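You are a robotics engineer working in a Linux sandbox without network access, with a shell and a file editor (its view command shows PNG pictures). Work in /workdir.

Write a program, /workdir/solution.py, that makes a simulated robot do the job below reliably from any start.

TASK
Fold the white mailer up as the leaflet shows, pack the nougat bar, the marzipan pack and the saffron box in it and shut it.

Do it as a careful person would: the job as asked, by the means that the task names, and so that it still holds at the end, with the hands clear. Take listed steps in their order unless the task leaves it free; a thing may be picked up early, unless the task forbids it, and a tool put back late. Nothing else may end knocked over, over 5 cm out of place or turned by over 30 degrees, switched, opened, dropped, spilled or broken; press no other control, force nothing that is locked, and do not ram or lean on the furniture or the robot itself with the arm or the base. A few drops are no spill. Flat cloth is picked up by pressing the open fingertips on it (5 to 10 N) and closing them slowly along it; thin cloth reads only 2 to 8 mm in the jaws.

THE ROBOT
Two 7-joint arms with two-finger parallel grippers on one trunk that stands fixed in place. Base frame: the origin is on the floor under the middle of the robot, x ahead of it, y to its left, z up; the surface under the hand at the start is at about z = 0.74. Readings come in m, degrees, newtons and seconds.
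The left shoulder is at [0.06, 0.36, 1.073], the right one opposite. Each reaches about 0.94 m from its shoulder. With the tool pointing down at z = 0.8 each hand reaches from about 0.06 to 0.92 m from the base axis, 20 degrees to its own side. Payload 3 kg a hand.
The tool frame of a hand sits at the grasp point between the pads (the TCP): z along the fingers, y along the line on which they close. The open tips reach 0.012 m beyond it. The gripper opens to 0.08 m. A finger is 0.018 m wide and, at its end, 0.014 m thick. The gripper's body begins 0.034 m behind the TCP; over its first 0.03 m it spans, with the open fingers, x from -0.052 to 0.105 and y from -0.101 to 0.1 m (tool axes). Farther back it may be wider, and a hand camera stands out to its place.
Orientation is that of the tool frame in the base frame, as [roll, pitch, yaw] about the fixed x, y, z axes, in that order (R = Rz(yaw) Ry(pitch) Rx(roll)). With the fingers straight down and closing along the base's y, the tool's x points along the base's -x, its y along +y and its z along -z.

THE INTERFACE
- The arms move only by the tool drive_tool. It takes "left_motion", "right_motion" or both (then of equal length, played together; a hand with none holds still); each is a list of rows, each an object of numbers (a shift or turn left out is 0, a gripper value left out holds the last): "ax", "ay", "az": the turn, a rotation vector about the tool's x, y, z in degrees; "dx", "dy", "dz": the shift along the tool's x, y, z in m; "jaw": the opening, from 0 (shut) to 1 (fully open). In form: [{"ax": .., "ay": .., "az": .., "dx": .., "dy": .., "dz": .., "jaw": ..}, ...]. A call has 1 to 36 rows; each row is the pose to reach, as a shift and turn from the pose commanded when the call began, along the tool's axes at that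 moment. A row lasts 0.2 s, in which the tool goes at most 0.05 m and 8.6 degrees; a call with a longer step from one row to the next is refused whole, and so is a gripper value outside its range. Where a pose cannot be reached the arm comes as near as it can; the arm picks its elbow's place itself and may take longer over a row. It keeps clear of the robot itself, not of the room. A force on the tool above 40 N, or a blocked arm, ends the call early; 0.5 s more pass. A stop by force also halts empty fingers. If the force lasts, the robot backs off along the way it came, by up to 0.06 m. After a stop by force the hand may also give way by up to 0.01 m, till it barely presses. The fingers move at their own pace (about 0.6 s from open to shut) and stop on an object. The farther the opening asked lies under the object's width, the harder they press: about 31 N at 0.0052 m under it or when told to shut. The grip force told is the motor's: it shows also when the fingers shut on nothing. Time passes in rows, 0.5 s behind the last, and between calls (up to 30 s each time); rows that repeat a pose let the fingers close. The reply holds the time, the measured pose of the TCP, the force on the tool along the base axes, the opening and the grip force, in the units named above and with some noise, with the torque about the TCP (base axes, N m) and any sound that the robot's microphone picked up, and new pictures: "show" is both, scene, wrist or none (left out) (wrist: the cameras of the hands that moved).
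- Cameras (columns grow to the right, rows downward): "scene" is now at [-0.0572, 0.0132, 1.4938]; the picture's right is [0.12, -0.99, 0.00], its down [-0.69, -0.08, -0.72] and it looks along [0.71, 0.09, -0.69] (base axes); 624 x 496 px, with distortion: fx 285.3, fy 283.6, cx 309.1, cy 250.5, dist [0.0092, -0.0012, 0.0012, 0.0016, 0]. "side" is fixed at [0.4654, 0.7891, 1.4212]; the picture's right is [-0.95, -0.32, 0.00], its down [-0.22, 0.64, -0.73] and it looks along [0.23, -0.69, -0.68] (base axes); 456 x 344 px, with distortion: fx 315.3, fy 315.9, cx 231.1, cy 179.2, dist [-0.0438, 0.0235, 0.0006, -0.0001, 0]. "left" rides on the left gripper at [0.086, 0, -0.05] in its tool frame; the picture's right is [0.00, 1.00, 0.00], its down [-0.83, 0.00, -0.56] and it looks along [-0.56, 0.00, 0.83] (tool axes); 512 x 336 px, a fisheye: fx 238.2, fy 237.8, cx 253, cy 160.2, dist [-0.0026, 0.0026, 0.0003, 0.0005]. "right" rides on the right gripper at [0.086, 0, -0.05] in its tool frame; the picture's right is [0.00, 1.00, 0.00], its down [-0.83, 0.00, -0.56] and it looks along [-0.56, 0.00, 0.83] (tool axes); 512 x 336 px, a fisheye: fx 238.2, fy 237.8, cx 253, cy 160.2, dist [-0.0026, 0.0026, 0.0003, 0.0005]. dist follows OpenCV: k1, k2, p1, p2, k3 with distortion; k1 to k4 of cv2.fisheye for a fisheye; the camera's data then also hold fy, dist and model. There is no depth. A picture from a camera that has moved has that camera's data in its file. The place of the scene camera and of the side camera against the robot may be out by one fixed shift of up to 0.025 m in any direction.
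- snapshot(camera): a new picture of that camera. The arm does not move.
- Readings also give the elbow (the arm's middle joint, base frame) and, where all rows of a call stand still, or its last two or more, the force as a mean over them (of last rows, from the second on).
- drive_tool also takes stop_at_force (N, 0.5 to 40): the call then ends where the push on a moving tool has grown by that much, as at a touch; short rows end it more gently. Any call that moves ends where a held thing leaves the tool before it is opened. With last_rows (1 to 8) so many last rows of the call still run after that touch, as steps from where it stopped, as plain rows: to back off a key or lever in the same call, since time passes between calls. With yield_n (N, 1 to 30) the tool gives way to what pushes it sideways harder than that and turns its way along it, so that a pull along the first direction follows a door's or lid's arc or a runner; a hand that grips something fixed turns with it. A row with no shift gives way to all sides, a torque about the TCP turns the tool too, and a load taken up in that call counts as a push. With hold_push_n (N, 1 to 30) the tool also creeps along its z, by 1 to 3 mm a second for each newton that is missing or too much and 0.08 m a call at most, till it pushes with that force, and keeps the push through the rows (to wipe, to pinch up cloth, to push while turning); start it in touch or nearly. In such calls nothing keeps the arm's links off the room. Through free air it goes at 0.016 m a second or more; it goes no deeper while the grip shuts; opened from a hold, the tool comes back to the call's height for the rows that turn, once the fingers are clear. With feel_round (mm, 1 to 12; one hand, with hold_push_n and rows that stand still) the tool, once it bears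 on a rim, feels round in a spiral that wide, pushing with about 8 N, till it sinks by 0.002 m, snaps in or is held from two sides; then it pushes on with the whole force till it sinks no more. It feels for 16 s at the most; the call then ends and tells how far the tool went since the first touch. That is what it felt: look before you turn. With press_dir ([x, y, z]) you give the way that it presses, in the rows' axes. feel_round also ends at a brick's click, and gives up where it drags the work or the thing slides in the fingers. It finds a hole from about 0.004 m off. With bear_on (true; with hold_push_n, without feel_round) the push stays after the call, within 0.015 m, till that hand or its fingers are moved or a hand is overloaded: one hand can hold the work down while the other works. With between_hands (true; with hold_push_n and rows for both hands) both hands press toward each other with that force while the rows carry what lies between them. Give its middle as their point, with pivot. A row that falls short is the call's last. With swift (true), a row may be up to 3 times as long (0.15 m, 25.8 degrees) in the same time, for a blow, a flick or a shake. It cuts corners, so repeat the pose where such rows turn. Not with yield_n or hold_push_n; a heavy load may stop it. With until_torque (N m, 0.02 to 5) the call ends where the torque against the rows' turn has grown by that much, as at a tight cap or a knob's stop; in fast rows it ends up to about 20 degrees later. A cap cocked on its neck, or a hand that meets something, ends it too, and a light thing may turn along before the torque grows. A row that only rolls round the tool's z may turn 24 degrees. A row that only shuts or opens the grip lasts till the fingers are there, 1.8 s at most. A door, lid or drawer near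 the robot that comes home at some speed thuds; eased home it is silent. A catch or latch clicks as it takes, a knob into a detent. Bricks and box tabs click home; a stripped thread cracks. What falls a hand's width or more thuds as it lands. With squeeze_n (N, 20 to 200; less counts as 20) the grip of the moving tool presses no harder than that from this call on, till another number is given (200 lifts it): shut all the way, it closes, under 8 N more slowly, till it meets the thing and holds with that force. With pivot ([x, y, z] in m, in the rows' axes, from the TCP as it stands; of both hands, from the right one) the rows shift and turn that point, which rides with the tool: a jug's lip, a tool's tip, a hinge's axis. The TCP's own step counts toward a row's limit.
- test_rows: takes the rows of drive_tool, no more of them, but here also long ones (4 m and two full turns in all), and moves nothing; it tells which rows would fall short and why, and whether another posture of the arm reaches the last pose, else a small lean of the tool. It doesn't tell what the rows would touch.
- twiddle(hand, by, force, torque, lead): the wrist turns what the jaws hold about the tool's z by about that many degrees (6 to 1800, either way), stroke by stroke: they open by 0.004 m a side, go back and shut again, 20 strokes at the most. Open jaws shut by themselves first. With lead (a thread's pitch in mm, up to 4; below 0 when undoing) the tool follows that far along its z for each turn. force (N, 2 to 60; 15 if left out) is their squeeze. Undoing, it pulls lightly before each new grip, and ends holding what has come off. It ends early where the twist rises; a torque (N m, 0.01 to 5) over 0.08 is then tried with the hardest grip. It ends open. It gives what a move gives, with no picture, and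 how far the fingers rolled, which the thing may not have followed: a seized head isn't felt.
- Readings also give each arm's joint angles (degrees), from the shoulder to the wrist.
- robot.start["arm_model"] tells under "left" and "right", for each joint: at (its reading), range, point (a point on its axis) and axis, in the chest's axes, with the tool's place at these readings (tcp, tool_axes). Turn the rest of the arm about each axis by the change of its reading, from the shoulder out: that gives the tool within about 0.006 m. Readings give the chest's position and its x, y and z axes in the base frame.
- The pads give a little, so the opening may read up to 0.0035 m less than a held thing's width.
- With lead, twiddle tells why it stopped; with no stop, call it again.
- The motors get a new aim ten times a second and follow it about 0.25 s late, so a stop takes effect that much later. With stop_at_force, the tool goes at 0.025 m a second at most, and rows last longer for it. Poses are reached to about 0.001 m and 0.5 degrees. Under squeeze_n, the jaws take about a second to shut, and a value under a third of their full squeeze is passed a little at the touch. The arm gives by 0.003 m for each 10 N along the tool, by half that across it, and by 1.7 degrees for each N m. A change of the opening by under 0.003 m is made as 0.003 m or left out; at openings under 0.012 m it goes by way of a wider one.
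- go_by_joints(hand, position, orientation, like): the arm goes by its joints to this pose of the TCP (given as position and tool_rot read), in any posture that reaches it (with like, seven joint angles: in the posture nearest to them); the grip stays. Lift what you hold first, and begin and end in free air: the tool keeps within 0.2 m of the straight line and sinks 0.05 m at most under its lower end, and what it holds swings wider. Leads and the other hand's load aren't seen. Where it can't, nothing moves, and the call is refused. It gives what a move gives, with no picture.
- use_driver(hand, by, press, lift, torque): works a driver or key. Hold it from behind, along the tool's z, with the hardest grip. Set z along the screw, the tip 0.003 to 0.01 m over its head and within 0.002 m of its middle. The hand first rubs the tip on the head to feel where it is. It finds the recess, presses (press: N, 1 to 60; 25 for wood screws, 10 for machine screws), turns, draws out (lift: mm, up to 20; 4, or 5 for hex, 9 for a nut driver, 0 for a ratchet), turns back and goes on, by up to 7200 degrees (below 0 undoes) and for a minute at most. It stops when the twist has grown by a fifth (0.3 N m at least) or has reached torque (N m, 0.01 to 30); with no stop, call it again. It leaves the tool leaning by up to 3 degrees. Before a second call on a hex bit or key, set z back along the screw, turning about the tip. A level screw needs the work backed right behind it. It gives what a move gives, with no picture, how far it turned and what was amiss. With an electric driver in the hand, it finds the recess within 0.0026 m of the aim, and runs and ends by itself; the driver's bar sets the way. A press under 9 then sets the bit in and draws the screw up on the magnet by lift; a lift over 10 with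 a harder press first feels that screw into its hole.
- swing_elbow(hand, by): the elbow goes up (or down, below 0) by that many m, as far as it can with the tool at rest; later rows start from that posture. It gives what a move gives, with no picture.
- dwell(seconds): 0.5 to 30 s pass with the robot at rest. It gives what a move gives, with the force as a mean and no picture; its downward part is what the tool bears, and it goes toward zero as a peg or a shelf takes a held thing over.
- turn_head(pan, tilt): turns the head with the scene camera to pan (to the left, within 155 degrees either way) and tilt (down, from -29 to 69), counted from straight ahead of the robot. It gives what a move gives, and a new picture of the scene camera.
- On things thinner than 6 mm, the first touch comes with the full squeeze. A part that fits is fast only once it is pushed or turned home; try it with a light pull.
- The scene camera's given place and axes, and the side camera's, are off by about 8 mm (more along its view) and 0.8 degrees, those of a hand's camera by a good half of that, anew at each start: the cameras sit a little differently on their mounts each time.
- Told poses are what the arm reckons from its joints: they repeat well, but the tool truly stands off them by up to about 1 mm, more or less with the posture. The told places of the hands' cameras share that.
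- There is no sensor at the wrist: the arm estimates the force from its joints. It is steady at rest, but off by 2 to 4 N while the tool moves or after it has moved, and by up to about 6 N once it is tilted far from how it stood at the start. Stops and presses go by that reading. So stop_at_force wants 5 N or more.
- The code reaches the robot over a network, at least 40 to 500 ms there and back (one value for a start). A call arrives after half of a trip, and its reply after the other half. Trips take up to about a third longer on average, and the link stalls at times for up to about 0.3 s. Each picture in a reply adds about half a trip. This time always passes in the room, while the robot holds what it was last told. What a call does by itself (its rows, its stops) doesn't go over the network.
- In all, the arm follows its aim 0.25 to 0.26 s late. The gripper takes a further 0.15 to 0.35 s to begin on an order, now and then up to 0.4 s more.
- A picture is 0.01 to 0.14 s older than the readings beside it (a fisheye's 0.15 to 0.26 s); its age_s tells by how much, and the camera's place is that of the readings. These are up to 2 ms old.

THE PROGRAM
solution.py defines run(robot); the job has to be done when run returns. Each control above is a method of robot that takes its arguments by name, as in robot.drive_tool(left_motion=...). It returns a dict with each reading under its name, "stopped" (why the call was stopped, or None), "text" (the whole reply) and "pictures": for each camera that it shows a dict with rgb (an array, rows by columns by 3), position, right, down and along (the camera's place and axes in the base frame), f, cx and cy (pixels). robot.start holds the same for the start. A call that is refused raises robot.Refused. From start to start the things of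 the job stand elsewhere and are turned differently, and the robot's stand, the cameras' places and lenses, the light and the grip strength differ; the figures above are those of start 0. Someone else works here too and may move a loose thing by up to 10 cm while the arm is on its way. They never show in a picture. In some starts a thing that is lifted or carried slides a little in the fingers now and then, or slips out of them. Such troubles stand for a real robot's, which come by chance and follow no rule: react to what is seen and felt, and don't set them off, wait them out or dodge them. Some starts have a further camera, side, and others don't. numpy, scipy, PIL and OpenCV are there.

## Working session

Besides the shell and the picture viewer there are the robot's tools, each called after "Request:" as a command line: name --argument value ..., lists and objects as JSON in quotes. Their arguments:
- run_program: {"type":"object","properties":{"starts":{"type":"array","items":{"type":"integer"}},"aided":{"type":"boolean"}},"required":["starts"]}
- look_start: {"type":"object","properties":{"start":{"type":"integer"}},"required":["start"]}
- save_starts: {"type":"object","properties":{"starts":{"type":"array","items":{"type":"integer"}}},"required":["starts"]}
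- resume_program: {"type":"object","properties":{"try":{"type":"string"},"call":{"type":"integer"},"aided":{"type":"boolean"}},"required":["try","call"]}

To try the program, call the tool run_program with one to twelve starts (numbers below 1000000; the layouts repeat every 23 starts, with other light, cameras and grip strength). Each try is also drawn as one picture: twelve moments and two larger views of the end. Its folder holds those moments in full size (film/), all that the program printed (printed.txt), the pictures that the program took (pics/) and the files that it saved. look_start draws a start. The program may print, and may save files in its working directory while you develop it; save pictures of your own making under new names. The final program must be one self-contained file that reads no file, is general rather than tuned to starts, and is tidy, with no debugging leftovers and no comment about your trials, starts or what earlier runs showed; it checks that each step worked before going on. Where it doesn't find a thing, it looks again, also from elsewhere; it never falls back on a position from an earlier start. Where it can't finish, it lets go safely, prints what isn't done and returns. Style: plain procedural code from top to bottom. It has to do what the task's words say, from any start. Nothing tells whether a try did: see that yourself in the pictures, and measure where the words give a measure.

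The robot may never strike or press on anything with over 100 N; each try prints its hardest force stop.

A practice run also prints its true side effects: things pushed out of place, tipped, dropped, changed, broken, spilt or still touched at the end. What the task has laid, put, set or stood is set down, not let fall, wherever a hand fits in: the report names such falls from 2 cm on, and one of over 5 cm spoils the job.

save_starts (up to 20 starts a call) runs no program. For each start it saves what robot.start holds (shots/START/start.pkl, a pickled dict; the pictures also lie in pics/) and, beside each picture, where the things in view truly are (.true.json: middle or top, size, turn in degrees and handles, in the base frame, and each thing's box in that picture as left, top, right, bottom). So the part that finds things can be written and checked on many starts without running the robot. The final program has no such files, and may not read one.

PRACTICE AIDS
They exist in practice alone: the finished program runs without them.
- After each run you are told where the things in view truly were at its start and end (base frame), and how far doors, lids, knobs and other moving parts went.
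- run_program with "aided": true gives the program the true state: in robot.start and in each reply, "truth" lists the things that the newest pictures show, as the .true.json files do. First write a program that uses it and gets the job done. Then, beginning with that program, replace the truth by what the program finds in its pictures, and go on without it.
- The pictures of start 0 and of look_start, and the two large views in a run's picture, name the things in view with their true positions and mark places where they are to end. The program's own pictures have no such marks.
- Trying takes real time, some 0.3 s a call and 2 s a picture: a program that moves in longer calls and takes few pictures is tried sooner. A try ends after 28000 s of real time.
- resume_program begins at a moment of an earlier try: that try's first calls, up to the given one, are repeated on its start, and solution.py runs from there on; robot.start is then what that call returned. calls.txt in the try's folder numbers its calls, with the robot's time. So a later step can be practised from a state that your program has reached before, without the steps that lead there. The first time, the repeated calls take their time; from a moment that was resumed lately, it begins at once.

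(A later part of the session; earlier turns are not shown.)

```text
truly, parts that move: white mailer back wall turns from 90 (shut) to 0 (open) degrees: -0 at the start, -0 to 92.1 on the way, 91.1 at the end; white mailer right back ear turns from 90 (shut) to 0 (open) degrees: 0 at the start, -1.1 to 172 on the way, 89.5 at the end; white mailer lid turns from 90 (shut) to 0 (open) degrees: -0 at the start, -88.4 to 90.7 on the way, 90.7 at the end; white mailer right outer wall turns from 90 (shut) to 0 (open) degrees: -0 at the start, -0 to 90.4 on the way, 89.6 at the end; white mailer right lid wing turns from 90 (shut) to 0 (open) degrees: 0 at the start, -0.1 to 94 on the way, 89.1 at the end; white mailer left back ear turns from 90 (shut) to 0 (open) degrees: 0 at the start, 0 to 119.8 on the way, 89.5 at the end; white mailer right wall top turns from 90 (shut) to 0 (open) degrees: 0 at the start, 0 to 98.2 on the way, 91.7 at the end; white mailer front wall turns from 90 (shut) to 0 (open) degrees: 0 at the start, 0 to 151.8 on the way, 89.2 at the end
The mailer is folded, packed and shut.

start 179: the program ran to its end; ended at 655 s after 271 calls; force stops 0; side effects: none; picture: runs/131_start179/film.png
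truly, at the start (base frame, m): white mailer middle [0.581, 0.266, 0.741], turned -57.0 degrees; nougat bar middle [0.676, -0.208, 0.754], turned -78.0 degrees; white mailer inside top [0.584, 0.268, 0.743], turned -57.0 degrees; marzipan pack middle [0.593, -0.225, 0.755], turned -78.0 degrees; saffron box middle [0.51, -0.243, 0.754], turned -78.0 degrees; white mailer back wall middle [0.657, 0.315, 0.741], turned to -0.0 degrees (shut 90.0, open 0.0); white mailer right back ear middle [0.72, 0.213, 0.741], turned to 0.0 degrees (shut 90.0, open 0.0); white mailer right outer wall middle [0.652, 0.155, 0.741], turned to -0.0 degrees (shut 90.0, open 0.0); white mailer lid middle [0.731, 0.362, 0.741], turned to -0.0 degrees (shut 90.0, open 0.0); white mailer front wall middle [0.506, 0.218, 0.741], turned to 0.0 degrees (shut 90.0, open 0.0); white mailer right wall top middle [0.672, 0.124, 0.741], turned to 0.0 degrees (shut 90.0, open 0.0); goods tray middle [0.593, -0.225, 0.746], turned -78.0 degrees; white mailer right lid wing middle [0.792, 0.268, 0.741], turned to 0.0 degrees (shut 90.0, open 0.0); white mailer right front ear middle [0.571, 0.117, 0.741], turned to -0.0 degrees (shut 90.0, open 0.0); white mailer left back ear middle [0.591, 0.415, 0.741], turned to 0.0 degrees (shut 90.0, open 0.0); white mailer left outer wall middle [0.51, 0.377, 0.741], turned to -0.0 degrees (shut 90.0, open 0.0)
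truly, at the end (base frame, m): white mailer middle [0.573, 0.1, 0.741], turned -91.0 degrees; nougat bar middle [0.578, 0.1, 0.769], turned -91.0 degrees; marzipan pack middle [0.574, 0.133, 0.752], turned 179.0 degrees; saffron box middle [0.566, 0.061, 0.751], turned 179.0 degrees; white mailer right wall top middle [0.572, 0.004, 0.808], turned to 92.1 degrees (shut 90.0, open 0.0); white mailer lid middle [0.573, 0.1, 0.806], turned to 91.3 degrees (shut 90.0, open 0.0); white mailer right lid wing middle [0.573, 0.012, 0.781], turned to 89.1 degrees (shut 90.0, open 0.0); white mailer right inner wall middle [0.572, 0.008, 0.775], turned to 87.3 degrees (shut 90.0, open 0.0); white mailer right outer wall middle [0.572, 0.001, 0.775], turned to 89.6 degrees (shut 90.0, open 0.0); white mailer right back ear middle [0.602, 0.004, 0.773], turned to 89.5 degrees (shut 90.0, open 0.0); white mailer front wall middle [0.516, 0.1, 0.775], turned to 89.3 degrees (shut 90.0, open 0.0); white mailer tuck flap middle [0.519, 0.1, 0.774], turned to 88.3 degrees (shut 90.0, open 0.0); white mailer back wall middle [0.628, 0.099, 0.775], turned to 91.1 degrees (shut 90.0, open 0.0); white mailer left wall top middle [0.574, 0.195, 0.808], turned to 90.8 degrees (shut 90.0, open 0.0); white mailer left lid wing middle [0.575, 0.187, 0.781], turned to 89.1 degrees (shut 90.0, open 0.0); white mailer left inner wall middle [0.573, 0.191, 0.775], turned to 88.5 degrees (shut 90.0, open 0.0)
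truly, parts that move: white mailer back wall turns from 90 (shut) to 0 (open) degrees: -0 at the start, -0 to 91.8 on the way, 91.1 at the end; white mailer right back ear turns from 90 (shut) to 0 (open) degrees: 0 at the start, -0.4 to 172 on the way, 89.5 at the end; white mailer right outer wall turns from 90 (shut) to 0 (open) degrees: -0 at the start, -0 to 90.4 on the way, 89.6 at the end; white mailer lid turns from 90 (shut) to 0 (open) degrees: -0 at the start, -88.3 to 91.3 on the way, 91.3 at the end; white mailer front wall turns from 90 (shut) to 0 (open) degrees: 0 at the start, 0 to 151.7 on the way, 89.3 at the end; white mailer right wall top turns from 90 (shut) to 0 (open) degrees: 0 at the start, 0 to 98.2 on the way, 92.1 at the end; white mailer right lid wing turns from 90 (shut) to 0 (open) degrees: 0 at the start, -0.2 to 91.3 on the way, 89.1 at the end; white mailer right front ear turns from 90 (shut) to 0 (open) degrees: -0 at the start, -35.7 to 169.5 on the way, 89.5 at the end
The mailer is folded, packed and shut.
```

```bash
cd /workdir && cmp solution.py final_131.py && echo same; ls runs/131_start168 runs/131_start168/film | tr '\n' ' '; sed -n '150,156p' runs/131_start168/calls.txt | cut -c1-260; python3 - <<'E'
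from PIL import Image
import glob
fs=sorted(glob.glob('/workdir/runs/131_*/film.png'))
im=Image.new('RGB',(1600,900))
for i,f in enumerate(fs):
    im.paste(Image.open(f).crop((68,600,572,1000)).resize((400,300)),(i%4*400,i//4*300))
im.save('/tmp/a.png')
E
```

```text
same
runs/131_start168: calls.txt film film.png pics printed.txt solution.py  runs/131_start168/film: 00_0s.png 01_24s.png 02_58s.png 03_82s.png 04_116s.png 05_152s.png 06_214s.png 07_269s.png 08_340s.png 09_422s.png 10_553s.png 11_681s.png 150 371.5 s drive_tool
151 373.0 s drive_tool
152 374.4 s drive_tool
153 375.9 s drive_tool
154 377.5 s drive_tool
155 378.7 s drive_tool
156 380.5 s drive_tool
```

View /tmp/a.png

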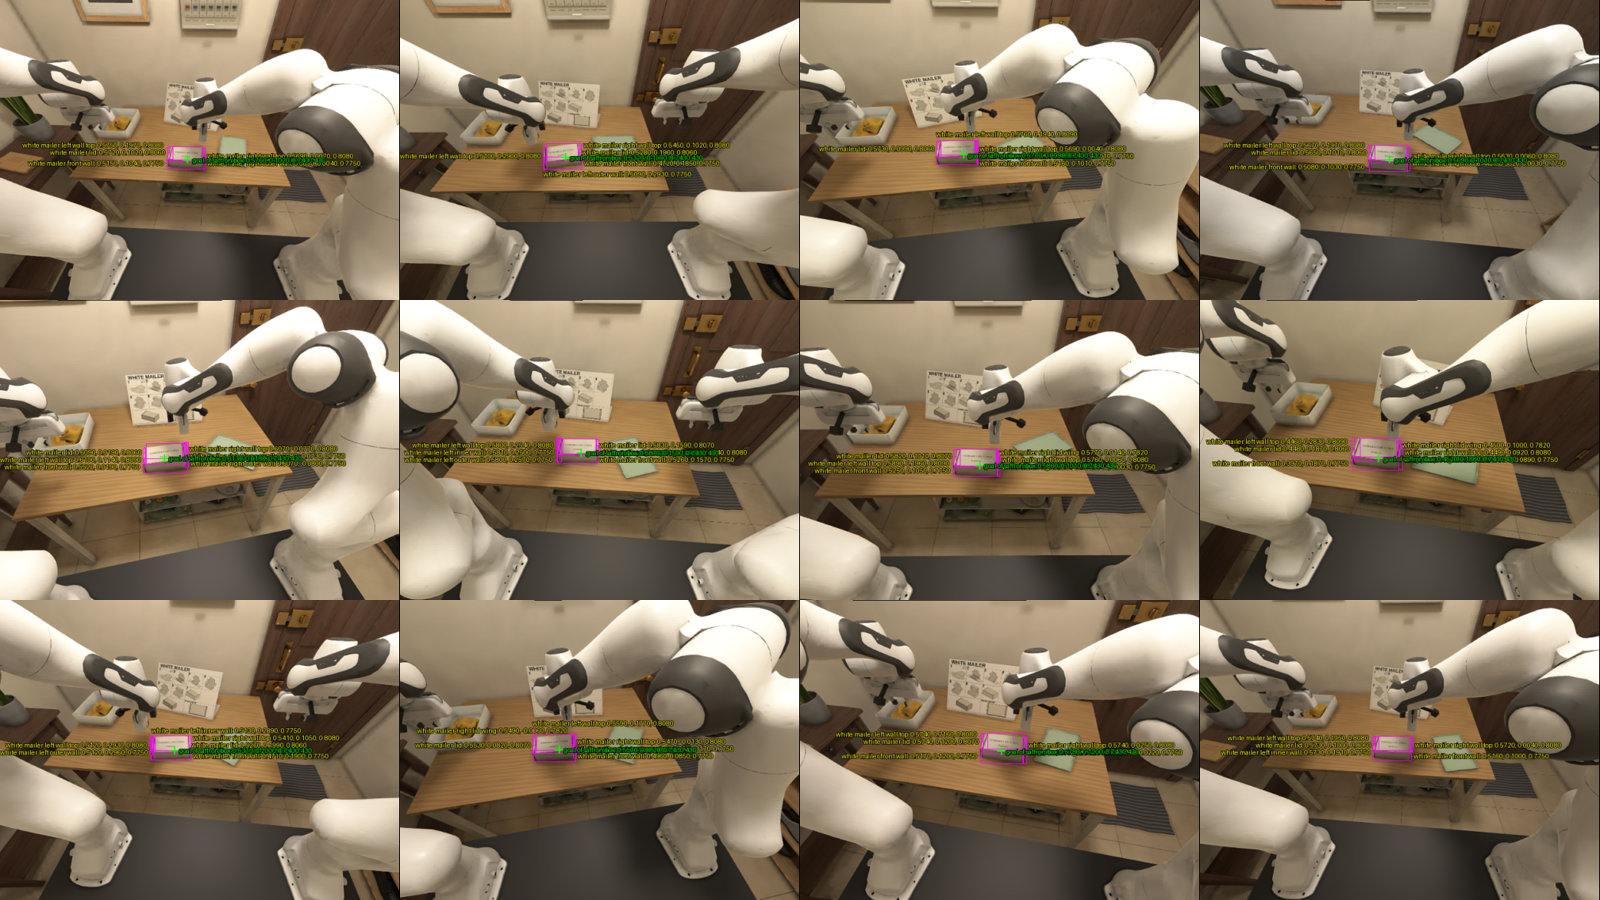

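Request:
run_program --starts '[180,181,182,183,184,185,186,187,188,189,190]'

```text
start 180: the program ran to its end; ended at 585 s after 267 calls; force stops 0; side effects: none; picture: runs/132_start180/film.png
truly, at the start (base frame, m): white mailer middle [0.616, 0.035, 0.741], turned 9.0 degrees; nougat bar middle [0.686, -0.278, 0.754], turned 9.0 degrees; white mailer inside top [0.616, 0.039, 0.743], turned 9.0 degrees; marzipan pack middle [0.698, -0.362, 0.755], turned 9.0 degrees; saffron box middle [0.711, -0.446, 0.754], turned 9.0 degrees; white mailer left back ear middle [0.484, 0.104, 0.741], turned to 0.0 degrees (shut 90.0, open 0.0); white mailer left outer wall middle [0.486, 0.015, 0.741], turned to -0.0 degrees (shut 90.0, open 0.0); white mailer left wall top middle [0.449, 0.009, 0.741], turned to 0.0 degrees (shut 90.0, open 0.0); white mailer left inner wall middle [0.414, 0.004, 0.741], turned to 0.0 degrees (shut 90.0, open 0.0); white mailer left lid wing middle [0.479, 0.194, 0.741], turned to 0.0 degrees (shut 90.0, open 0.0); white mailer back wall middle [0.603, 0.124, 0.741], turned to -0.0 degrees (shut 90.0, open 0.0); white mailer left front ear middle [0.511, -0.071, 0.741], turned to -0.0 degrees (shut 90.0, open 0.0); white mailer lid middle [0.589, 0.211, 0.741], turned to -0.0 degrees (shut 90.0, open 0.0); white mailer front wall middle [0.63, -0.054, 0.741], turned to 0.0 degrees (shut 90.0, open 0.0); white mailer tuck flap middle [0.576, 0.295, 0.741], turned to -0.0 degrees (shut 90.0, open 0.0); white mailer right back ear middle [0.722, 0.141, 0.741], turned to 0.0 degrees (shut 90.0, open 0.0)
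truly, at the end (base frame, m): white mailer middle [0.605, 0.014, 0.741], turned -90.0 degrees; nougat bar middle [0.612, 0.01, 0.769], turned 90.0 degrees; white mailer inside top [0.609, 0.014, 0.743], turned -90.0 degrees; marzipan pack middle [0.609, 0.047, 0.752], turned -2.0 degrees; saffron box middle [0.599, -0.026, 0.751], turned 1.0 degrees; white mailer right wall top middle [0.604, -0.081, 0.808], turned to 92.4 degrees (shut 90.0, open 0.0); white mailer lid middle [0.605, 0.014, 0.807], turned to 90.6 degrees (shut 90.0, open 0.0); white mailer right lid wing middle [0.606, -0.074, 0.782], turned to 89.1 degrees (shut 90.0, open 0.0); white mailer right inner wall middle [0.605, -0.078, 0.775], turned to 87.0 degrees (shut 90.0, open 0.0); white mailer right outer wall middle [0.604, -0.085, 0.775], turned to 89.6 degrees (shut 90.0, open 0.0); white mailer right front ear middle [0.573, -0.081, 0.774], turned to 89.5 degrees (shut 90.0, open 0.0); white mailer right back ear middle [0.635, -0.081, 0.773], turned to 89.5 degrees (shut 90.0, open 0.0); white mailer tuck flap middle [0.551, 0.014, 0.775], turned to 89.0 degrees (shut 90.0, open 0.0); white mailer front wall middle [0.548, 0.014, 0.775], turned to 89.2 degrees (shut 90.0, open 0.0); white mailer back wall middle [0.661, 0.014, 0.775], turned to 91.1 degrees (shut 90.0, open 0.0); white mailer left wall top middle [0.606, 0.109, 0.809], turned to 88.9 degrees (shut 90.0, open 0.0)
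truly, parts that move: white mailer left back ear turns from 90 (shut) to 0 (open) degrees: 0 at the start, 0 to 125.2 on the way, 89.5 at the end; white mailer left outer wall turns from 90 (shut) to 0 (open) degrees: -0 at the start, -0 to 90.4 on the way, 89.6 at the end; white mailer left wall top turns from 90 (shut) to 0 (open) degrees: 0 at the start, 0 to 97.3 on the way, 88.9 at the end; white mailer left inner wall turns from 90 (shut) to 0 (open) degrees: 0 at the start, 0 to 108.8 on the way, 90.5 at the end; white mailer left lid wing turns from 90 (shut) to 0 (open) degrees: 0 at the start, -0.1 to 92.9 on the way, 89.1 at the end; white mailer back wall turns from 90 (shut) to 0 (open) degrees: -0 at the start, -0 to 91.8 on the way, 91.1 at the end; white mailer left front ear turns from 90 (shut) to 0 (open) degrees: -0 at the start, -40.5 to 162.2 on the way, 89.5 at the end; white mailer lid turns from 90 (shut) to 0 (open) degrees: -0 at the start, -87.7 to 90.6 on the way, 90.6 at the end
The mailer is folded, packed and shut.

start 181: the program ran to its end; ended at 602 s after 271 calls; force stops 0; side effects: none; picture: runs/132_start181/film.png
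truly, at the start (base frame, m): white mailer middle [0.598, 0.124, 0.741], turned -61.0 degrees; nougat bar middle [0.583, -0.415, 0.754], turned -159.0 degrees; white mailer inside top [0.601, 0.126, 0.743], turned -61.0 degrees; marzipan pack middle [0.552, -0.336, 0.755], turned -159.0 degrees; saffron box middle [0.521, -0.256, 0.754], turned -159.0 degrees; white mailer back wall middle [0.676, 0.167, 0.741], turned to -0.0 degrees (shut 90.0, open 0.0); white mailer front wall middle [0.519, 0.08, 0.741], turned to 0.0 degrees (shut 90.0, open 0.0); goods tray middle [0.552, -0.336, 0.746], turned -159.0 degrees; white mailer left outer wall middle [0.534, 0.239, 0.741], turned to -0.0 degrees (shut 90.0, open 0.0); white mailer left back ear middle [0.617, 0.272, 0.741], turned to 0.0 degrees (shut 90.0, open 0.0); white mailer right outer wall middle [0.661, 0.008, 0.741], turned to -0.0 degrees (shut 90.0, open 0.0); white mailer left front ear middle [0.462, 0.186, 0.741], turned to -0.0 degrees (shut 90.0, open 0.0); white mailer right back ear middle [0.733, 0.062, 0.741], turned to 0.0 degrees (shut 90.0, open 0.0); white mailer left wall top middle [0.516, 0.272, 0.741], turned to 0.0 degrees (shut 90.0, open 0.0); white mailer right front ear middle [0.578, -0.024, 0.741], turned to -0.0 degrees (shut 90.0, open 0.0); white mailer lid middle [0.754, 0.21, 0.741], turned to -0.0 degrees (shut 90.0, open 0.0)
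truly, at the end (base frame, m): white mailer middle [0.618, 0.032, 0.741], turned -93.0 degrees; nougat bar middle [0.624, 0.031, 0.769], turned -93.0 degrees; white mailer inside top [0.622, 0.032, 0.743], turned -93.0 degrees; marzipan pack middle [0.622, 0.065, 0.752], turned 179.0 degrees; saffron box middle [0.611, -0.006, 0.751], turned 177.0 degrees; white mailer right wall top middle [0.613, -0.063, 0.808], turned to 92.6 degrees (shut 90.0, open 0.0); white mailer lid middle [0.619, 0.032, 0.807], turned to 90.8 degrees (shut 90.0, open 0.0); white mailer right lid wing middle [0.614, -0.055, 0.782], turned to 89.1 degrees (shut 90.0, open 0.0); white mailer right inner wall middle [0.613, -0.059, 0.775], turned to 86.8 degrees (shut 90.0, open 0.0); white mailer right outer wall middle [0.613, -0.066, 0.775], turned to 89.6 degrees (shut 90.0, open 0.0); white mailer right front ear middle [0.581, -0.061, 0.774], turned to 89.5 degrees (shut 90.0, open 0.0); white mailer right back ear middle [0.644, -0.065, 0.773], turned to 89.5 degrees (shut 90.0, open 0.0); white mailer tuck flap middle [0.565, 0.035, 0.775], turned to 88.8 degrees (shut 90.0, open 0.0); white mailer front wall middle [0.562, 0.035, 0.775], turned to 89.2 degrees (shut 90.0, open 0.0); white mailer back wall middle [0.674, 0.029, 0.775], turned to 91.1 degrees (shut 90.0, open 0.0); white mailer left wall top middle [0.624, 0.127, 0.808], turned to 91.0 degrees (shut 90.0, open 0.0)
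truly, parts that move: white mailer back wall turns from 90 (shut) to 0 (open) degrees: -0 at the start, -0 to 91.8 on the way, 91.1 at the end; white mailer front wall turns from 90 (shut) to 0 (open) degrees: 0 at the start, 0 to 154.2 on the way, 89.2 at the end; white mailer left outer wall turns from 90 (shut) to 0 (open) degrees: -0 at the start, -0 to 90.4 on the way, 89.6 at the end; white mailer left back ear turns from 90 (shut) to 0 (open) degrees: 0 at the start, 0 to 121.2 on the way, 89.5 at the end; white mailer right outer wall turns from 90 (shut) to 0 (open) degrees: -0 at the start, -0 to 90.4 on the way, 89.6 at the end; white mailer left front ear turns from 90 (shut) to 0 (open) degrees: -0 at the start, -44.3 to 164.7 on the way, 89.5 at the end; white mailer right back ear turns from 90 (shut) to 0 (open) degrees: 0 at the start, 0 to 172 on the way, 89.5 at the end; white mailer left wall top turns from 90 (shut) to 0 (open) degrees: 0 at the start, -2.1 to 91 on the way, 91 at the end
The mailer is folded, packed and shut.

start 182: the program ran to its end; ended at 679 s after 264 calls; force stops 0; side effects: none; picture: runs/132_start182/film.png
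truly, at the start (base frame, m): white mailer middle [0.521, 0.239, 0.741], turned -86.0 degrees; nougat bar middle [0.411, -0.093, 0.754], turned 49.0 degrees; white mailer inside top [0.525, 0.239, 0.743], turned -86.0 degrees; marzipan pack middle [0.476, -0.148, 0.755], turned 49.0 degrees; saffron box middle [0.54, -0.203, 0.754], turned 49.0 degrees; white mailer front wall middle [0.431, 0.233, 0.741], turned to 0.0 degrees (shut 90.0, open 0.0); white mailer left front ear middle [0.425, 0.353, 0.741], turned to -0.0 degrees (shut 90.0, open 0.0); white mailer left outer wall middle [0.513, 0.371, 0.741], turned to -0.0 degrees (shut 90.0, open 0.0); white mailer right front ear middle [0.44, 0.114, 0.741], turned to -0.0 degrees (shut 90.0, open 0.0); white mailer back wall middle [0.611, 0.245, 0.741], turned to -0.0 degrees (shut 90.0, open 0.0); white mailer left wall top middle [0.51, 0.408, 0.741], turned to 0.0 degrees (shut 90.0, open 0.0); white mailer right outer wall middle [0.529, 0.107, 0.741], turned to -0.0 degrees (shut 90.0, open 0.0); white mailer left back ear middle [0.602, 0.364, 0.741], turned to 0.0 degrees (shut 90.0, open 0.0); white mailer left inner wall middle [0.508, 0.444, 0.741], turned to 0.0 degrees (shut 90.0, open 0.0); white mailer right wall top middle [0.532, 0.07, 0.741], turned to 0.0 degrees (shut 90.0, open 0.0); goods tray middle [0.476, -0.148, 0.746], turned 49.0 degrees
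truly, at the end (base frame, m): white mailer middle [0.562, 0.126, 0.741], turned -91.0 degrees; nougat bar middle [0.568, 0.124, 0.769], turned 90.0 degrees; white mailer inside top [0.566, 0.126, 0.743], turned -91.0 degrees; marzipan pack middle [0.566, 0.16, 0.752], turned -4.0 degrees; saffron box middle [0.557, 0.087, 0.751], turned 0.0 degrees; white mailer right wall top middle [0.56, 0.031, 0.808], turned to 92.4 degrees (shut 90.0, open 0.0); white mailer lid middle [0.562, 0.126, 0.807], turned to 90.9 degrees (shut 90.0, open 0.0); white mailer right lid wing middle [0.561, 0.038, 0.782], turned to 89.1 degrees (shut 90.0, open 0.0); white mailer right inner wall middle [0.56, 0.034, 0.775], turned to 87.0 degrees (shut 90.0, open 0.0); white mailer right outer wall middle [0.56, 0.027, 0.775], turned to 89.6 degrees (shut 90.0, open 0.0); white mailer right front ear middle [0.528, 0.031, 0.774], turned to 89.5 degrees (shut 90.0, open 0.0); white mailer right back ear middle [0.59, 0.03, 0.773], turned to 89.5 degrees (shut 90.0, open 0.0); white mailer tuck flap middle [0.508, 0.127, 0.775], turned to 88.7 degrees (shut 90.0, open 0.0); white mailer front wall middle [0.505, 0.127, 0.775], turned to 89.3 degrees (shut 90.0, open 0.0); white mailer back wall middle [0.618, 0.124, 0.775], turned to 91.1 degrees (shut 90.0, open 0.0); white mailer left wall top middle [0.564, 0.221, 0.808], turned to 91.3 degrees (shut 90.0, open 0.0)
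truly, parts that move: white mailer front wall turns from 90 (shut) to 0 (open) degrees: 0 at the start, 0 to 151.6 on the way, 89.3 at the end; white mailer left front ear turns from 90 (shut) to 0 (open) degrees: -0 at the start, -35.4 to 164.1 on the way, 89.5 at the end; white mailer left outer wall turns from 90 (shut) to 0 (open) degrees: -0 at the start, -0 to 90.4 on the way, 89.6 at the end; white mailer right front ear turns from 90 (shut) to 0 (open) degrees: -0 at the start, -35.4 to 171.3 on the way, 89.5 at the end; white mailer back wall turns from 90 (shut) to 0 (open) degrees: -0 at the start, -0 to 92.1 on the way, 91.1 at the end; white mailer left wall top turns from 90 (shut) to 0 (open) degrees: 0 at the start, -0.1 to 97.9 on the way, 91.3 at the end; white mailer right outer wall turns from 90 (shut) to 0 (open) degrees: -0 at the start, -0 to 90.4 on the way, 89.6 at the end; white mailer left back ear turns from 90 (shut) to 0 (open) degrees: 0 at the start, 0 to 121.4 on the way, 89.5 at the end
The mailer is folded, packed and shut.

start 183: the program ran to its end; ended at 667 s after 276 calls; force stops 0; side effects: none; picture: runs/132_start183/film.png
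truly, at the start (base frame, m): white mailer middle [0.562, 0.257, 0.741], turned -79.0 degrees; nougat bar middle [0.735, -0.126, 0.754], turned -104.0 degrees; white mailer inside top [0.566, 0.257, 0.743], turned -79.0 degrees; marzipan pack middle [0.652, -0.106, 0.755], turned -104.0 degrees; saffron box middle [0.57, -0.085, 0.754], turned -104.0 degrees; white mailer left outer wall middle [0.537, 0.386, 0.741], turned to -0.0 degrees (shut 90.0, open 0.0); white mailer left back ear middle [0.627, 0.391, 0.741], turned to 0.0 degrees (shut 90.0, open 0.0); white mailer left wall top middle [0.53, 0.422, 0.741], turned to 0.0 degrees (shut 90.0, open 0.0); white mailer left inner wall middle [0.523, 0.458, 0.741], turned to 0.0 degrees (shut 90.0, open 0.0); white mailer left front ear middle [0.452, 0.358, 0.741], turned to -0.0 degrees (shut 90.0, open 0.0); white mailer back wall middle [0.651, 0.274, 0.741], turned to -0.0 degrees (shut 90.0, open 0.0); white mailer left lid wing middle [0.716, 0.4, 0.741], turned to 0.0 degrees (shut 90.0, open 0.0); white mailer front wall middle [0.474, 0.24, 0.741], turned to 0.0 degrees (shut 90.0, open 0.0); white mailer lid middle [0.737, 0.29, 0.741], turned to -0.0 degrees (shut 90.0, open 0.0); goods tray middle [0.652, -0.106, 0.746], turned -104.0 degrees; white mailer right back ear middle [0.672, 0.156, 0.741], turned to 0.0 degrees (shut 90.0, open 0.0)
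truly, at the end (base frame, m): white mailer middle [0.59, 0.157, 0.741], turned -89.0 degrees; nougat bar middle [0.594, 0.157, 0.769], turned -90.0 degrees; white mailer inside top [0.594, 0.158, 0.743], turned -89.0 degrees; marzipan pack middle [0.592, 0.191, 0.752], turned -180.0 degrees; saffron box middle [0.584, 0.119, 0.751], turned -177.0 degrees; white mailer left wall top middle [0.588, 0.253, 0.808], turned to 90.8 degrees (shut 90.0, open 0.0); white mailer lid middle [0.591, 0.157, 0.806], turned to 91.2 degrees (shut 90.0, open 0.0); white mailer left lid wing middle [0.59, 0.245, 0.781], turned to 89.1 degrees (shut 90.0, open 0.0); white mailer left inner wall middle [0.589, 0.249, 0.775], turned to 88.6 degrees (shut 90.0, open 0.0); white mailer left outer wall middle [0.588, 0.256, 0.775], turned to 89.6 degrees (shut 90.0, open 0.0); white mailer left front ear middle [0.557, 0.252, 0.774], turned to 89.5 degrees (shut 90.0, open 0.0); white mailer left back ear middle [0.619, 0.253, 0.773], turned to 89.5 degrees (shut 90.0, open 0.0); white mailer front wall middle [0.533, 0.156, 0.775], turned to 89.3 degrees (shut 90.0, open 0.0); white mailer tuck flap middle [0.536, 0.156, 0.774], turned to 88.4 degrees (shut 90.0, open 0.0); white mailer back wall middle [0.646, 0.158, 0.775], turned to 91.1 degrees (shut 90.0, open 0.0); white mailer right wall top middle [0.592, 0.062, 0.808], turned to 92.7 degrees (shut 90.0, open 0.0)
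truly, parts that move: white mailer left outer wall turns from 90 (shut) to 0 (open) degrees: -0 at the start, -0 to 90.4 on the way, 89.6 at the end; white mailer left back ear turns from 90 (shut) to 0 (open) degrees: 0 at the start, 0 to 123 on the way, 89.5 at the end; white mailer left wall top turns from 90 (shut) to 0 (open) degrees: 0 at the start, -0.1 to 97.9 on the way, 90.8 at the end; white mailer left inner wall turns from 90 (shut) to 0 (open) degrees: 0 at the start, 0 to 109.2 on the way, 88.6 at the end; white mailer left front ear turns from 90 (shut) to 0 (open) degrees: -0 at the start, -45.3 to 162.3 on the way, 89.5 at the end; white mailer back wall turns from 90 (shut) to 0 (open) degrees: -0 at the start, -0 to 91.7 on the way, 91.1 at the end; white mailer left lid wing turns from 90 (shut) to 0 (open) degrees: 0 at the start, -0.9 to 89.1 on the way, 89.1 at the end; white mailer front wall turns from 90 (shut) to 0 (open) degrees: 0 at the start, 0 to 154.3 on the way, 89.3 at the end
The mailer is folded, packed and shut.

start 184: the program ran to its end; ended at 560 s after 270 calls; force stops 0; side effects: none; picture: runs/132_start184/film.png
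truly, at the start (base frame, m): white mailer middle [0.637, 0.217, 0.741], turned -9.0 degrees; nougat bar middle [0.668, -0.096, 0.754], turned -27.0 degrees; white mailer inside top [0.638, 0.221, 0.743], turned -9.0 degrees; marzipan pack middle [0.63, -0.172, 0.755], turned -27.0 degrees; saffron box middle [0.591, -0.248, 0.754], turned -27.0 degrees; white mailer back wall middle [0.65, 0.306, 0.741], turned to -0.0 degrees (shut 90.0, open 0.0); white mailer left back ear middle [0.531, 0.322, 0.741], turned to 0.0 degrees (shut 90.0, open 0.0); white mailer left outer wall middle [0.506, 0.236, 0.741], turned to -0.0 degrees (shut 90.0, open 0.0); white mailer lid middle [0.663, 0.393, 0.741], turned to -0.0 degrees (shut 90.0, open 0.0); goods tray middle [0.63, -0.172, 0.746], turned -27.0 degrees; white mailer right back ear middle [0.769, 0.287, 0.741], turned to 0.0 degrees (shut 90.0, open 0.0); white mailer front wall middle [0.624, 0.128, 0.741], turned to 0.0 degrees (shut 90.0, open 0.0); white mailer left lid wing middle [0.553, 0.41, 0.741], turned to 0.0 degrees (shut 90.0, open 0.0); white mailer left wall top middle [0.47, 0.242, 0.741], turned to 0.0 degrees (shut 90.0, open 0.0); white mailer right outer wall middle [0.768, 0.197, 0.741], turned to -0.0 degrees (shut 90.0, open 0.0); white mailer left front ear middle [0.505, 0.147, 0.741], turned to -0.0 degrees (shut 90.0, open 0.0)
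truly, at the end (base frame, m): white mailer middle [0.588, 0.14, 0.741], turned -89.0 degrees; nougat bar middle [0.594, 0.136, 0.769], turned 91.0 degrees; white mailer inside top [0.592, 0.14, 0.743], turned -89.0 degrees; marzipan pack middle [0.592, 0.173, 0.752], turned 2.0 degrees; saffron box middle [0.574, 0.096, 0.751], turned 0.0 degrees; white mailer left wall top middle [0.587, 0.235, 0.809], turned to 90.2 degrees (shut 90.0, open 0.0); white mailer lid middle [0.589, 0.14, 0.806], turned to 91.1 degrees (shut 90.0, open 0.0); white mailer left lid wing middle [0.588, 0.228, 0.782], turned to 89.1 degrees (shut 90.0, open 0.0); white mailer left inner wall middle [0.587, 0.232, 0.776], turned to 89.2 degrees (shut 90.0, open 0.0); white mailer left outer wall middle [0.586, 0.239, 0.775], turned to 89.6 degrees (shut 90.0, open 0.0); white mailer left front ear middle [0.555, 0.235, 0.774], turned to 89.5 degrees (shut 90.0, open 0.0); white mailer left back ear middle [0.617, 0.236, 0.773], turned to 89.5 degrees (shut 90.0, open 0.0); white mailer tuck flap middle [0.535, 0.139, 0.774], turned to 88.5 degrees (shut 90.0, open 0.0); white mailer front wall middle [0.532, 0.139, 0.775], turned to 89.2 degrees (shut 90.0, open 0.0); white mailer back wall middle [0.644, 0.141, 0.775], turned to 91.1 degrees (shut 90.0, open 0.0); white mailer right wall top middle [0.59, 0.045, 0.808], turned to 91.1 degrees (shut 90.0, open 0.0)
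truly, parts that move: white mailer back wall turns from 90 (shut) to 0 (open) degrees: -0 at the start, -0 to 92 on the way, 91.1 at the end; white mailer left back ear turns from 90 (shut) to 0 (open) degrees: 0 at the start, 0 to 121.1 on the way, 89.5 at the end; white mailer left outer wall turns from 90 (shut) to 0 (open) degrees: -0 at the start, -0 to 90.4 on the way, 89.6 at the end; white mailer lid turns from 90 (shut) to 0 (open) degrees: -0 at the start, -87 to 91.1 on the way, 91.1 at the end; white mailer right back ear turns from 90 (shut) to 0 (open) degrees: 0 at the start, -0.7 to 171.8 on the way, 89.5 at the end; white mailer front wall turns from 90 (shut) to 0 (open) degrees: 0 at the start, 0 to 151.3 on the way, 89.2 at the end; white mailer left lid wing turns from 90 (shut) to 0 (open) degrees: 0 at the start, -1 to 89.1 on the way, 89.1 at the end; white mailer left wall top turns from 90 (shut) to 0 (open) degrees: 0 at the start, 0 to 95.6 on the way, 90.2 at the end
The mailer is folded, packed and shut.

start 185: the program ran to its end; ended at 666 s after 265 calls; force stops 0; side effects: none; picture: runs/132_start185/film.png
truly, at the start (base frame, m): white mailer middle [0.532, 0.142, 0.741], turned -85.0 degrees; nougat bar middle [0.654, -0.223, 0.754], turned -86.0 degrees; white mailer inside top [0.536, 0.142, 0.743], turned -85.0 degrees; marzipan pack middle [0.57, -0.229, 0.755], turned -86.0 degrees; saffron box middle [0.485, -0.235, 0.754], turned -86.0 degrees; goods tray middle [0.57, -0.229, 0.746], turned -86.0 degrees; white mailer left back ear middle [0.61, 0.269, 0.741], turned to 0.0 degrees (shut 90.0, open 0.0); white mailer left lid wing middle [0.7, 0.268, 0.741], turned to 0.0 degrees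 (shut 90.0, open 0.0); white mailer back wall middle [0.622, 0.149, 0.741], turned to -0.0 degrees (shut 90.0, open 0.0); white mailer left outer wall middle [0.521, 0.273, 0.741], turned to -0.0 degrees (shut 90.0, open 0.0); white mailer left wall top middle [0.518, 0.31, 0.741], turned to 0.0 degrees (shut 90.0, open 0.0); white mailer lid middle [0.71, 0.157, 0.741], turned to -0.0 degrees (shut 90.0, open 0.0); white mailer right inner wall middle [0.549, -0.063, 0.741], turned to 0.0 degrees (shut 90.0, open 0.0); white mailer left inner wall middle [0.515, 0.346, 0.741], turned to 0.0 degrees (shut 90.0, open 0.0); white mailer right wall top middle [0.546, -0.026, 0.741], turned to 0.0 degrees (shut 90.0, open 0.0); white mailer tuck flap middle [0.794, 0.164, 0.741], turned to -0.0 degrees (shut 90.0, open 0.0)
truly, at the end (base frame, m): white mailer middle [0.596, 0.08, 0.741], turned -93.0 degrees; nougat bar middle [0.601, 0.078, 0.769], turned -94.0 degrees; white mailer inside top [0.6, 0.08, 0.743], turned -93.0 degrees; marzipan pack middle [0.6, 0.114, 0.752], turned 178.0 degrees; saffron box middle [0.588, 0.043, 0.751], turned 177.0 degrees; white mailer right wall top middle [0.591, -0.015, 0.808], turned to 91.8 degrees (shut 90.0, open 0.0); white mailer lid middle [0.596, 0.08, 0.806], turned to 91.3 degrees (shut 90.0, open 0.0); white mailer right lid wing middle [0.593, -0.007, 0.781], turned to 89.1 degrees (shut 90.0, open 0.0); white mailer right inner wall middle [0.591, -0.011, 0.775], turned to 87.6 degrees (shut 90.0, open 0.0); white mailer right outer wall middle [0.591, -0.018, 0.775], turned to 89.6 degrees (shut 90.0, open 0.0); white mailer right front ear middle [0.559, -0.013, 0.774], turned to 89.5 degrees (shut 90.0, open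 0.0); white mailer right back ear middle [0.622, -0.016, 0.773], turned to 89.5 degrees (shut 90.0, open 0.0); white mailer front wall middle [0.539, 0.083, 0.775], turned to 89.3 degrees (shut 90.0, open 0.0); white mailer tuck flap middle [0.542, 0.083, 0.774], turned to 88.3 degrees (shut 90.0, open 0.0); white mailer back wall middle [0.651, 0.078, 0.775], turned to 91.1 degrees (shut 90.0, open 0.0); white mailer left wall top middle [0.6, 0.176, 0.808], turned to 90.9 degrees (shut 90.0, open 0.0)
truly, parts that move: white mailer left back ear turns from 90 (shut) to 0 (open) degrees: 0 at the start, 0 to 121.1 on the way, 89.5 at the end; white mailer left lid wing turns from 90 (shut) to 0 (open) degrees: 0 at the start, 0 to 91.4 on the way, 89.1 at the end; white mailer back wall turns from 90 (shut) to 0 (open) degrees: -0 at the start, -0 to 91.9 on the way, 91.1 at the end; white mailer left outer wall turns from 90 (shut) to 0 (open) degrees: -0 at the start, -0 to 90.4 on the way, 89.6 at the end; white mailer left wall top turns from 90 (shut) to 0 (open) degrees: 0 at the start, -0.1 to 97.9 on the way, 90.9 at the end; white mailer lid turns from 90 (shut) to 0 (open) degrees: -0 at the start, -88.6 to 91.3 on the way, 91.3 at the end; white mailer right inner wall turns from 90 (shut) to 0 (open) degrees: 0 at the start, 0 to 101.7 on the way, 87.6 at the end; white mailer left inner wall turns from 90 (shut) to 0 (open) degrees: 0 at the start, 0 to 101.4 on the way, 88.5 at the end
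The mailer is folded, packed and shut.

start 186: the program ran to its end; ended at 615 s after 269 calls; force stops 0; side effects: none; picture: runs/132_start186/film.png
truly, at the start (base frame, m): white mailer middle [0.589, 0.195, 0.741], turned -89.0 degrees; nougat bar middle [0.673, -0.262, 0.754], turned -85.0 degrees; white mailer inside top [0.593, 0.195, 0.743], turned -89.0 degrees; marzipan pack middle [0.588, -0.269, 0.755], turned -85.0 degrees; saffron box middle [0.503, -0.276, 0.754], turned -85.0 degrees; white mailer front wall middle [0.5, 0.193, 0.741], turned to 0.0 degrees (shut 90.0, open 0.0); white mailer right front ear middle [0.503, 0.073, 0.741], turned to -0.0 degrees (shut 90.0, open 0.0); white mailer right outer wall middle [0.592, 0.063, 0.741], turned to -0.0 degrees (shut 90.0, open 0.0); white mailer right wall top middle [0.593, 0.026, 0.741], turned to 0.0 degrees (shut 90.0, open 0.0); white mailer back wall middle [0.68, 0.196, 0.741], turned to -0.0 degrees (shut 90.0, open 0.0); white mailer right back ear middle [0.681, 0.076, 0.741], turned to 0.0 degrees (shut 90.0, open 0.0); goods tray middle [0.588, -0.269, 0.746], turned -85.0 degrees; white mailer right inner wall middle [0.594, -0.011, 0.741], turned to 0.0 degrees (shut 90.0, open 0.0); white mailer left front ear middle [0.498, 0.313, 0.741], turned to -0.0 degrees (shut 90.0, open 0.0); white mailer left outer wall middle [0.587, 0.326, 0.741], turned to -0.0 degrees (shut 90.0, open 0.0); white mailer left back ear middle [0.675, 0.316, 0.741], turned to 0.0 degrees (shut 90.0, open 0.0)
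truly, at the end (base frame, m): white mailer middle [0.57, 0.105, 0.741], turned -93.0 degrees; nougat bar middle [0.574, 0.103, 0.769], turned -92.0 degrees; white mailer inside top [0.574, 0.104, 0.743], turned -93.0 degrees; marzipan pack middle [0.574, 0.139, 0.752], turned 177.0 degrees; saffron box middle [0.562, 0.067, 0.751], turned 178.0 degrees; white mailer right wall top middle [0.565, 0.01, 0.808], turned to 91.3 degrees (shut 90.0, open 0.0); white mailer lid middle [0.57, 0.105, 0.806], turned to 91.0 degrees (shut 90.0, open 0.0); white mailer right lid wing middle [0.567, 0.017, 0.782], turned to 89.1 degrees (shut 90.0, open 0.0); white mailer right inner wall middle [0.566, 0.013, 0.775], turned to 88.1 degrees (shut 90.0, open 0.0); white mailer right outer wall middle [0.565, 0.006, 0.775], turned to 89.6 degrees (shut 90.0, open 0.0); white mailer right front ear middle [0.534, 0.011, 0.774], turned to 89.5 degrees (shut 90.0, open 0.0); white mailer right back ear middle [0.596, 0.008, 0.773], turned to 89.5 degrees (shut 90.0, open 0.0); white mailer tuck flap middle [0.516, 0.107, 0.774], turned to 88.6 degrees (shut 90.0, open 0.0); white mailer front wall middle [0.513, 0.107, 0.775], turned to 89.2 degrees (shut 90.0, open 0.0); white mailer back wall middle [0.625, 0.102, 0.775], turned to 91.1 degrees (shut 90.0, open 0.0); white mailer left wall top middle [0.574, 0.2, 0.808], turned to 91.1 degrees (shut 90.0, open 0.0)
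truly, parts that move: white mailer front wall turns from 90 (shut) to 0 (open) degrees: 0 at the start, 0 to 151.4 on the way, 89.2 at the end; white mailer right front ear turns from 90 (shut) to 0 (open) degrees: -0 at the start, -34.5 to 169.6 on the way, 89.5 at the end; white mailer right outer wall turns from 90 (shut) to 0 (open) degrees: -0 at the start, -0 to 90.4 on the way, 89.6 at the end; white mailer right wall top turns from 90 (shut) to 0 (open) degrees: 0 at the start, 0 to 98.3 on the way, 91.3 at the end; white mailer back wall turns from 90 (shut) to 0 (open) degrees: -0 at the start, -0 to 92 on the way, 91.1 at the end; white mailer right back ear turns from 90 (shut) to 0 (open) degrees: 0 at the start, 0 to 172 on the way, 89.5 at the end; white mailer right inner wall turns from 90 (shut) to 0 (open) degrees: 0 at the start, 0 to 105.5 on the way, 88.1 at the end; white mailer left front ear turns from 90 (shut) to 0 (open) degrees: -0 at the start, -34.5 to 165.9 on the way, 89.5 at the end
The mailer is folded, packed and shut.

start 187: the program ran to its end; ended at 573 s after 267 calls; force stops 0; side effects: none; picture: runs/132_start187/film.png
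truly, at the start (base frame, m): white mailer middle [0.572, 0.283, 0.741], turned -124.0 degrees; nougat bar middle [0.518, -0.031, 0.754], turned 44.0 degrees; white mailer inside top [0.575, 0.281, 0.743], turned -124.0 degrees; marzipan pack middle [0.577, -0.092, 0.755], turned 44.0 degrees; saffron box middle [0.637, -0.152, 0.754], turned 44.0 degrees; white mailer front wall middle [0.497, 0.333, 0.741], turned to 0.0 degrees (shut 90.0, open 0.0); goods tray middle [0.577, -0.092, 0.746], turned 44.0 degrees; white mailer left front ear middle [0.564, 0.432, 0.741], turned to -0.0 degrees (shut 90.0, open 0.0); white mailer left outer wall middle [0.645, 0.393, 0.741], turned to -0.0 degrees (shut 90.0, open 0.0); white mailer right front ear middle [0.432, 0.232, 0.741], turned to -0.0 degrees (shut 90.0, open 0.0); white mailer left wall top middle [0.665, 0.424, 0.741], turned to 0.0 degrees (shut 90.0, open 0.0); white mailer back wall middle [0.647, 0.233, 0.741], turned to -0.0 degrees (shut 90.0, open 0.0); white mailer right outer wall middle [0.499, 0.173, 0.741], turned to -0.0 degrees (shut 90.0, open 0.0); white mailer left inner wall middle [0.685, 0.454, 0.741], turned to 0.0 degrees (shut 90.0, open 0.0); white mailer left back ear middle [0.712, 0.334, 0.741], turned to 0.0 degrees (shut 90.0, open 0.0); white mailer right wall top middle [0.478, 0.143, 0.741], turned to 0.0 degrees (shut 90.0, open 0.0)
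truly, at the end (base frame, m): white mailer middle [0.515, 0.214, 0.741], turned -81.0 degrees; nougat bar middle [0.521, 0.213, 0.769], turned 99.0 degrees; white mailer inside top [0.519, 0.214, 0.743], turned -81.0 degrees; marzipan pack middle [0.513, 0.248, 0.752], turned 9.0 degrees; saffron box middle [0.515, 0.175, 0.751], turned 10.0 degrees; white mailer left wall top middle [0.501, 0.308, 0.808], turned to 90.8 degrees (shut 90.0, open 0.0); white mailer lid middle [0.516, 0.214, 0.807], turned to 90.9 degrees (shut 90.0, open 0.0); white mailer left lid wing middle [0.503, 0.3, 0.782], turned to 89.1 degrees (shut 90.0, open 0.0); white mailer left inner wall middle [0.501, 0.304, 0.775], turned to 88.6 degrees (shut 90.0, open 0.0); white mailer left outer wall middle [0.5, 0.311, 0.775], turned to 89.6 degrees (shut 90.0, open 0.0); white mailer left front ear middle [0.469, 0.303, 0.774], turned to 89.5 degrees (shut 90.0, open 0.0); white mailer left back ear middle [0.531, 0.312, 0.773], turned to 89.5 degrees (shut 90.0, open 0.0); white mailer tuck flap middle [0.462, 0.205, 0.774], turned to 88.7 degrees (shut 90.0, open 0.0); white mailer front wall middle [0.459, 0.205, 0.775], turned to 89.2 degrees (shut 90.0, open 0.0); white mailer back wall middle [0.571, 0.222, 0.775], turned to 91.1 degrees (shut 90.0, open 0.0); white mailer right wall top middle [0.53, 0.119, 0.808], turned to 92.6 degrees (shut 90.0, open 0.0)
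truly, parts that move: white mailer front wall turns from 90 (shut) to 0 (open) degrees: 0 at the start, 0 to 151.3 on the way, 89.2 at the end; white mailer left front ear turns from 90 (shut) to 0 (open) degrees: -0 at the start, -33.7 to 164.8 on the way, 89.5 at the end; white mailer left outer wall turns from 90 (shut) to 0 (open) degrees: -0 at the start, -0 to 90.4 on the way, 89.6 at the end; white mailer right front ear turns from 90 (shut) to 0 (open) degrees: -0 at the start, -33.7 to 172 on the way, 89.5 at the end; white mailer left wall top turns from 90 (shut) to 0 (open) degrees: 0 at the start, -0.1 to 97.6 on the way, 90.8 at the end; white mailer back wall turns from 90 (shut) to 0 (open) degrees: -0 at the start, -0 to 91.9 on the way, 91.1 at the end; white mailer right outer wall turns from 90 (shut) to 0 (open) degrees: -0 at the start, -0 to 90.4 on the way, 89.6 at the end; white mailer left inner wall turns from 90 (shut) to 0 (open) degrees: 0 at the start, 0 to 109.6 on the way, 88.6 at the end
The mailer is folded, packed and shut.

start 188: the program ran to its end; ended at 641 s after 264 calls; force stops 0; side effects: none; picture: runs/132_start188/film.png
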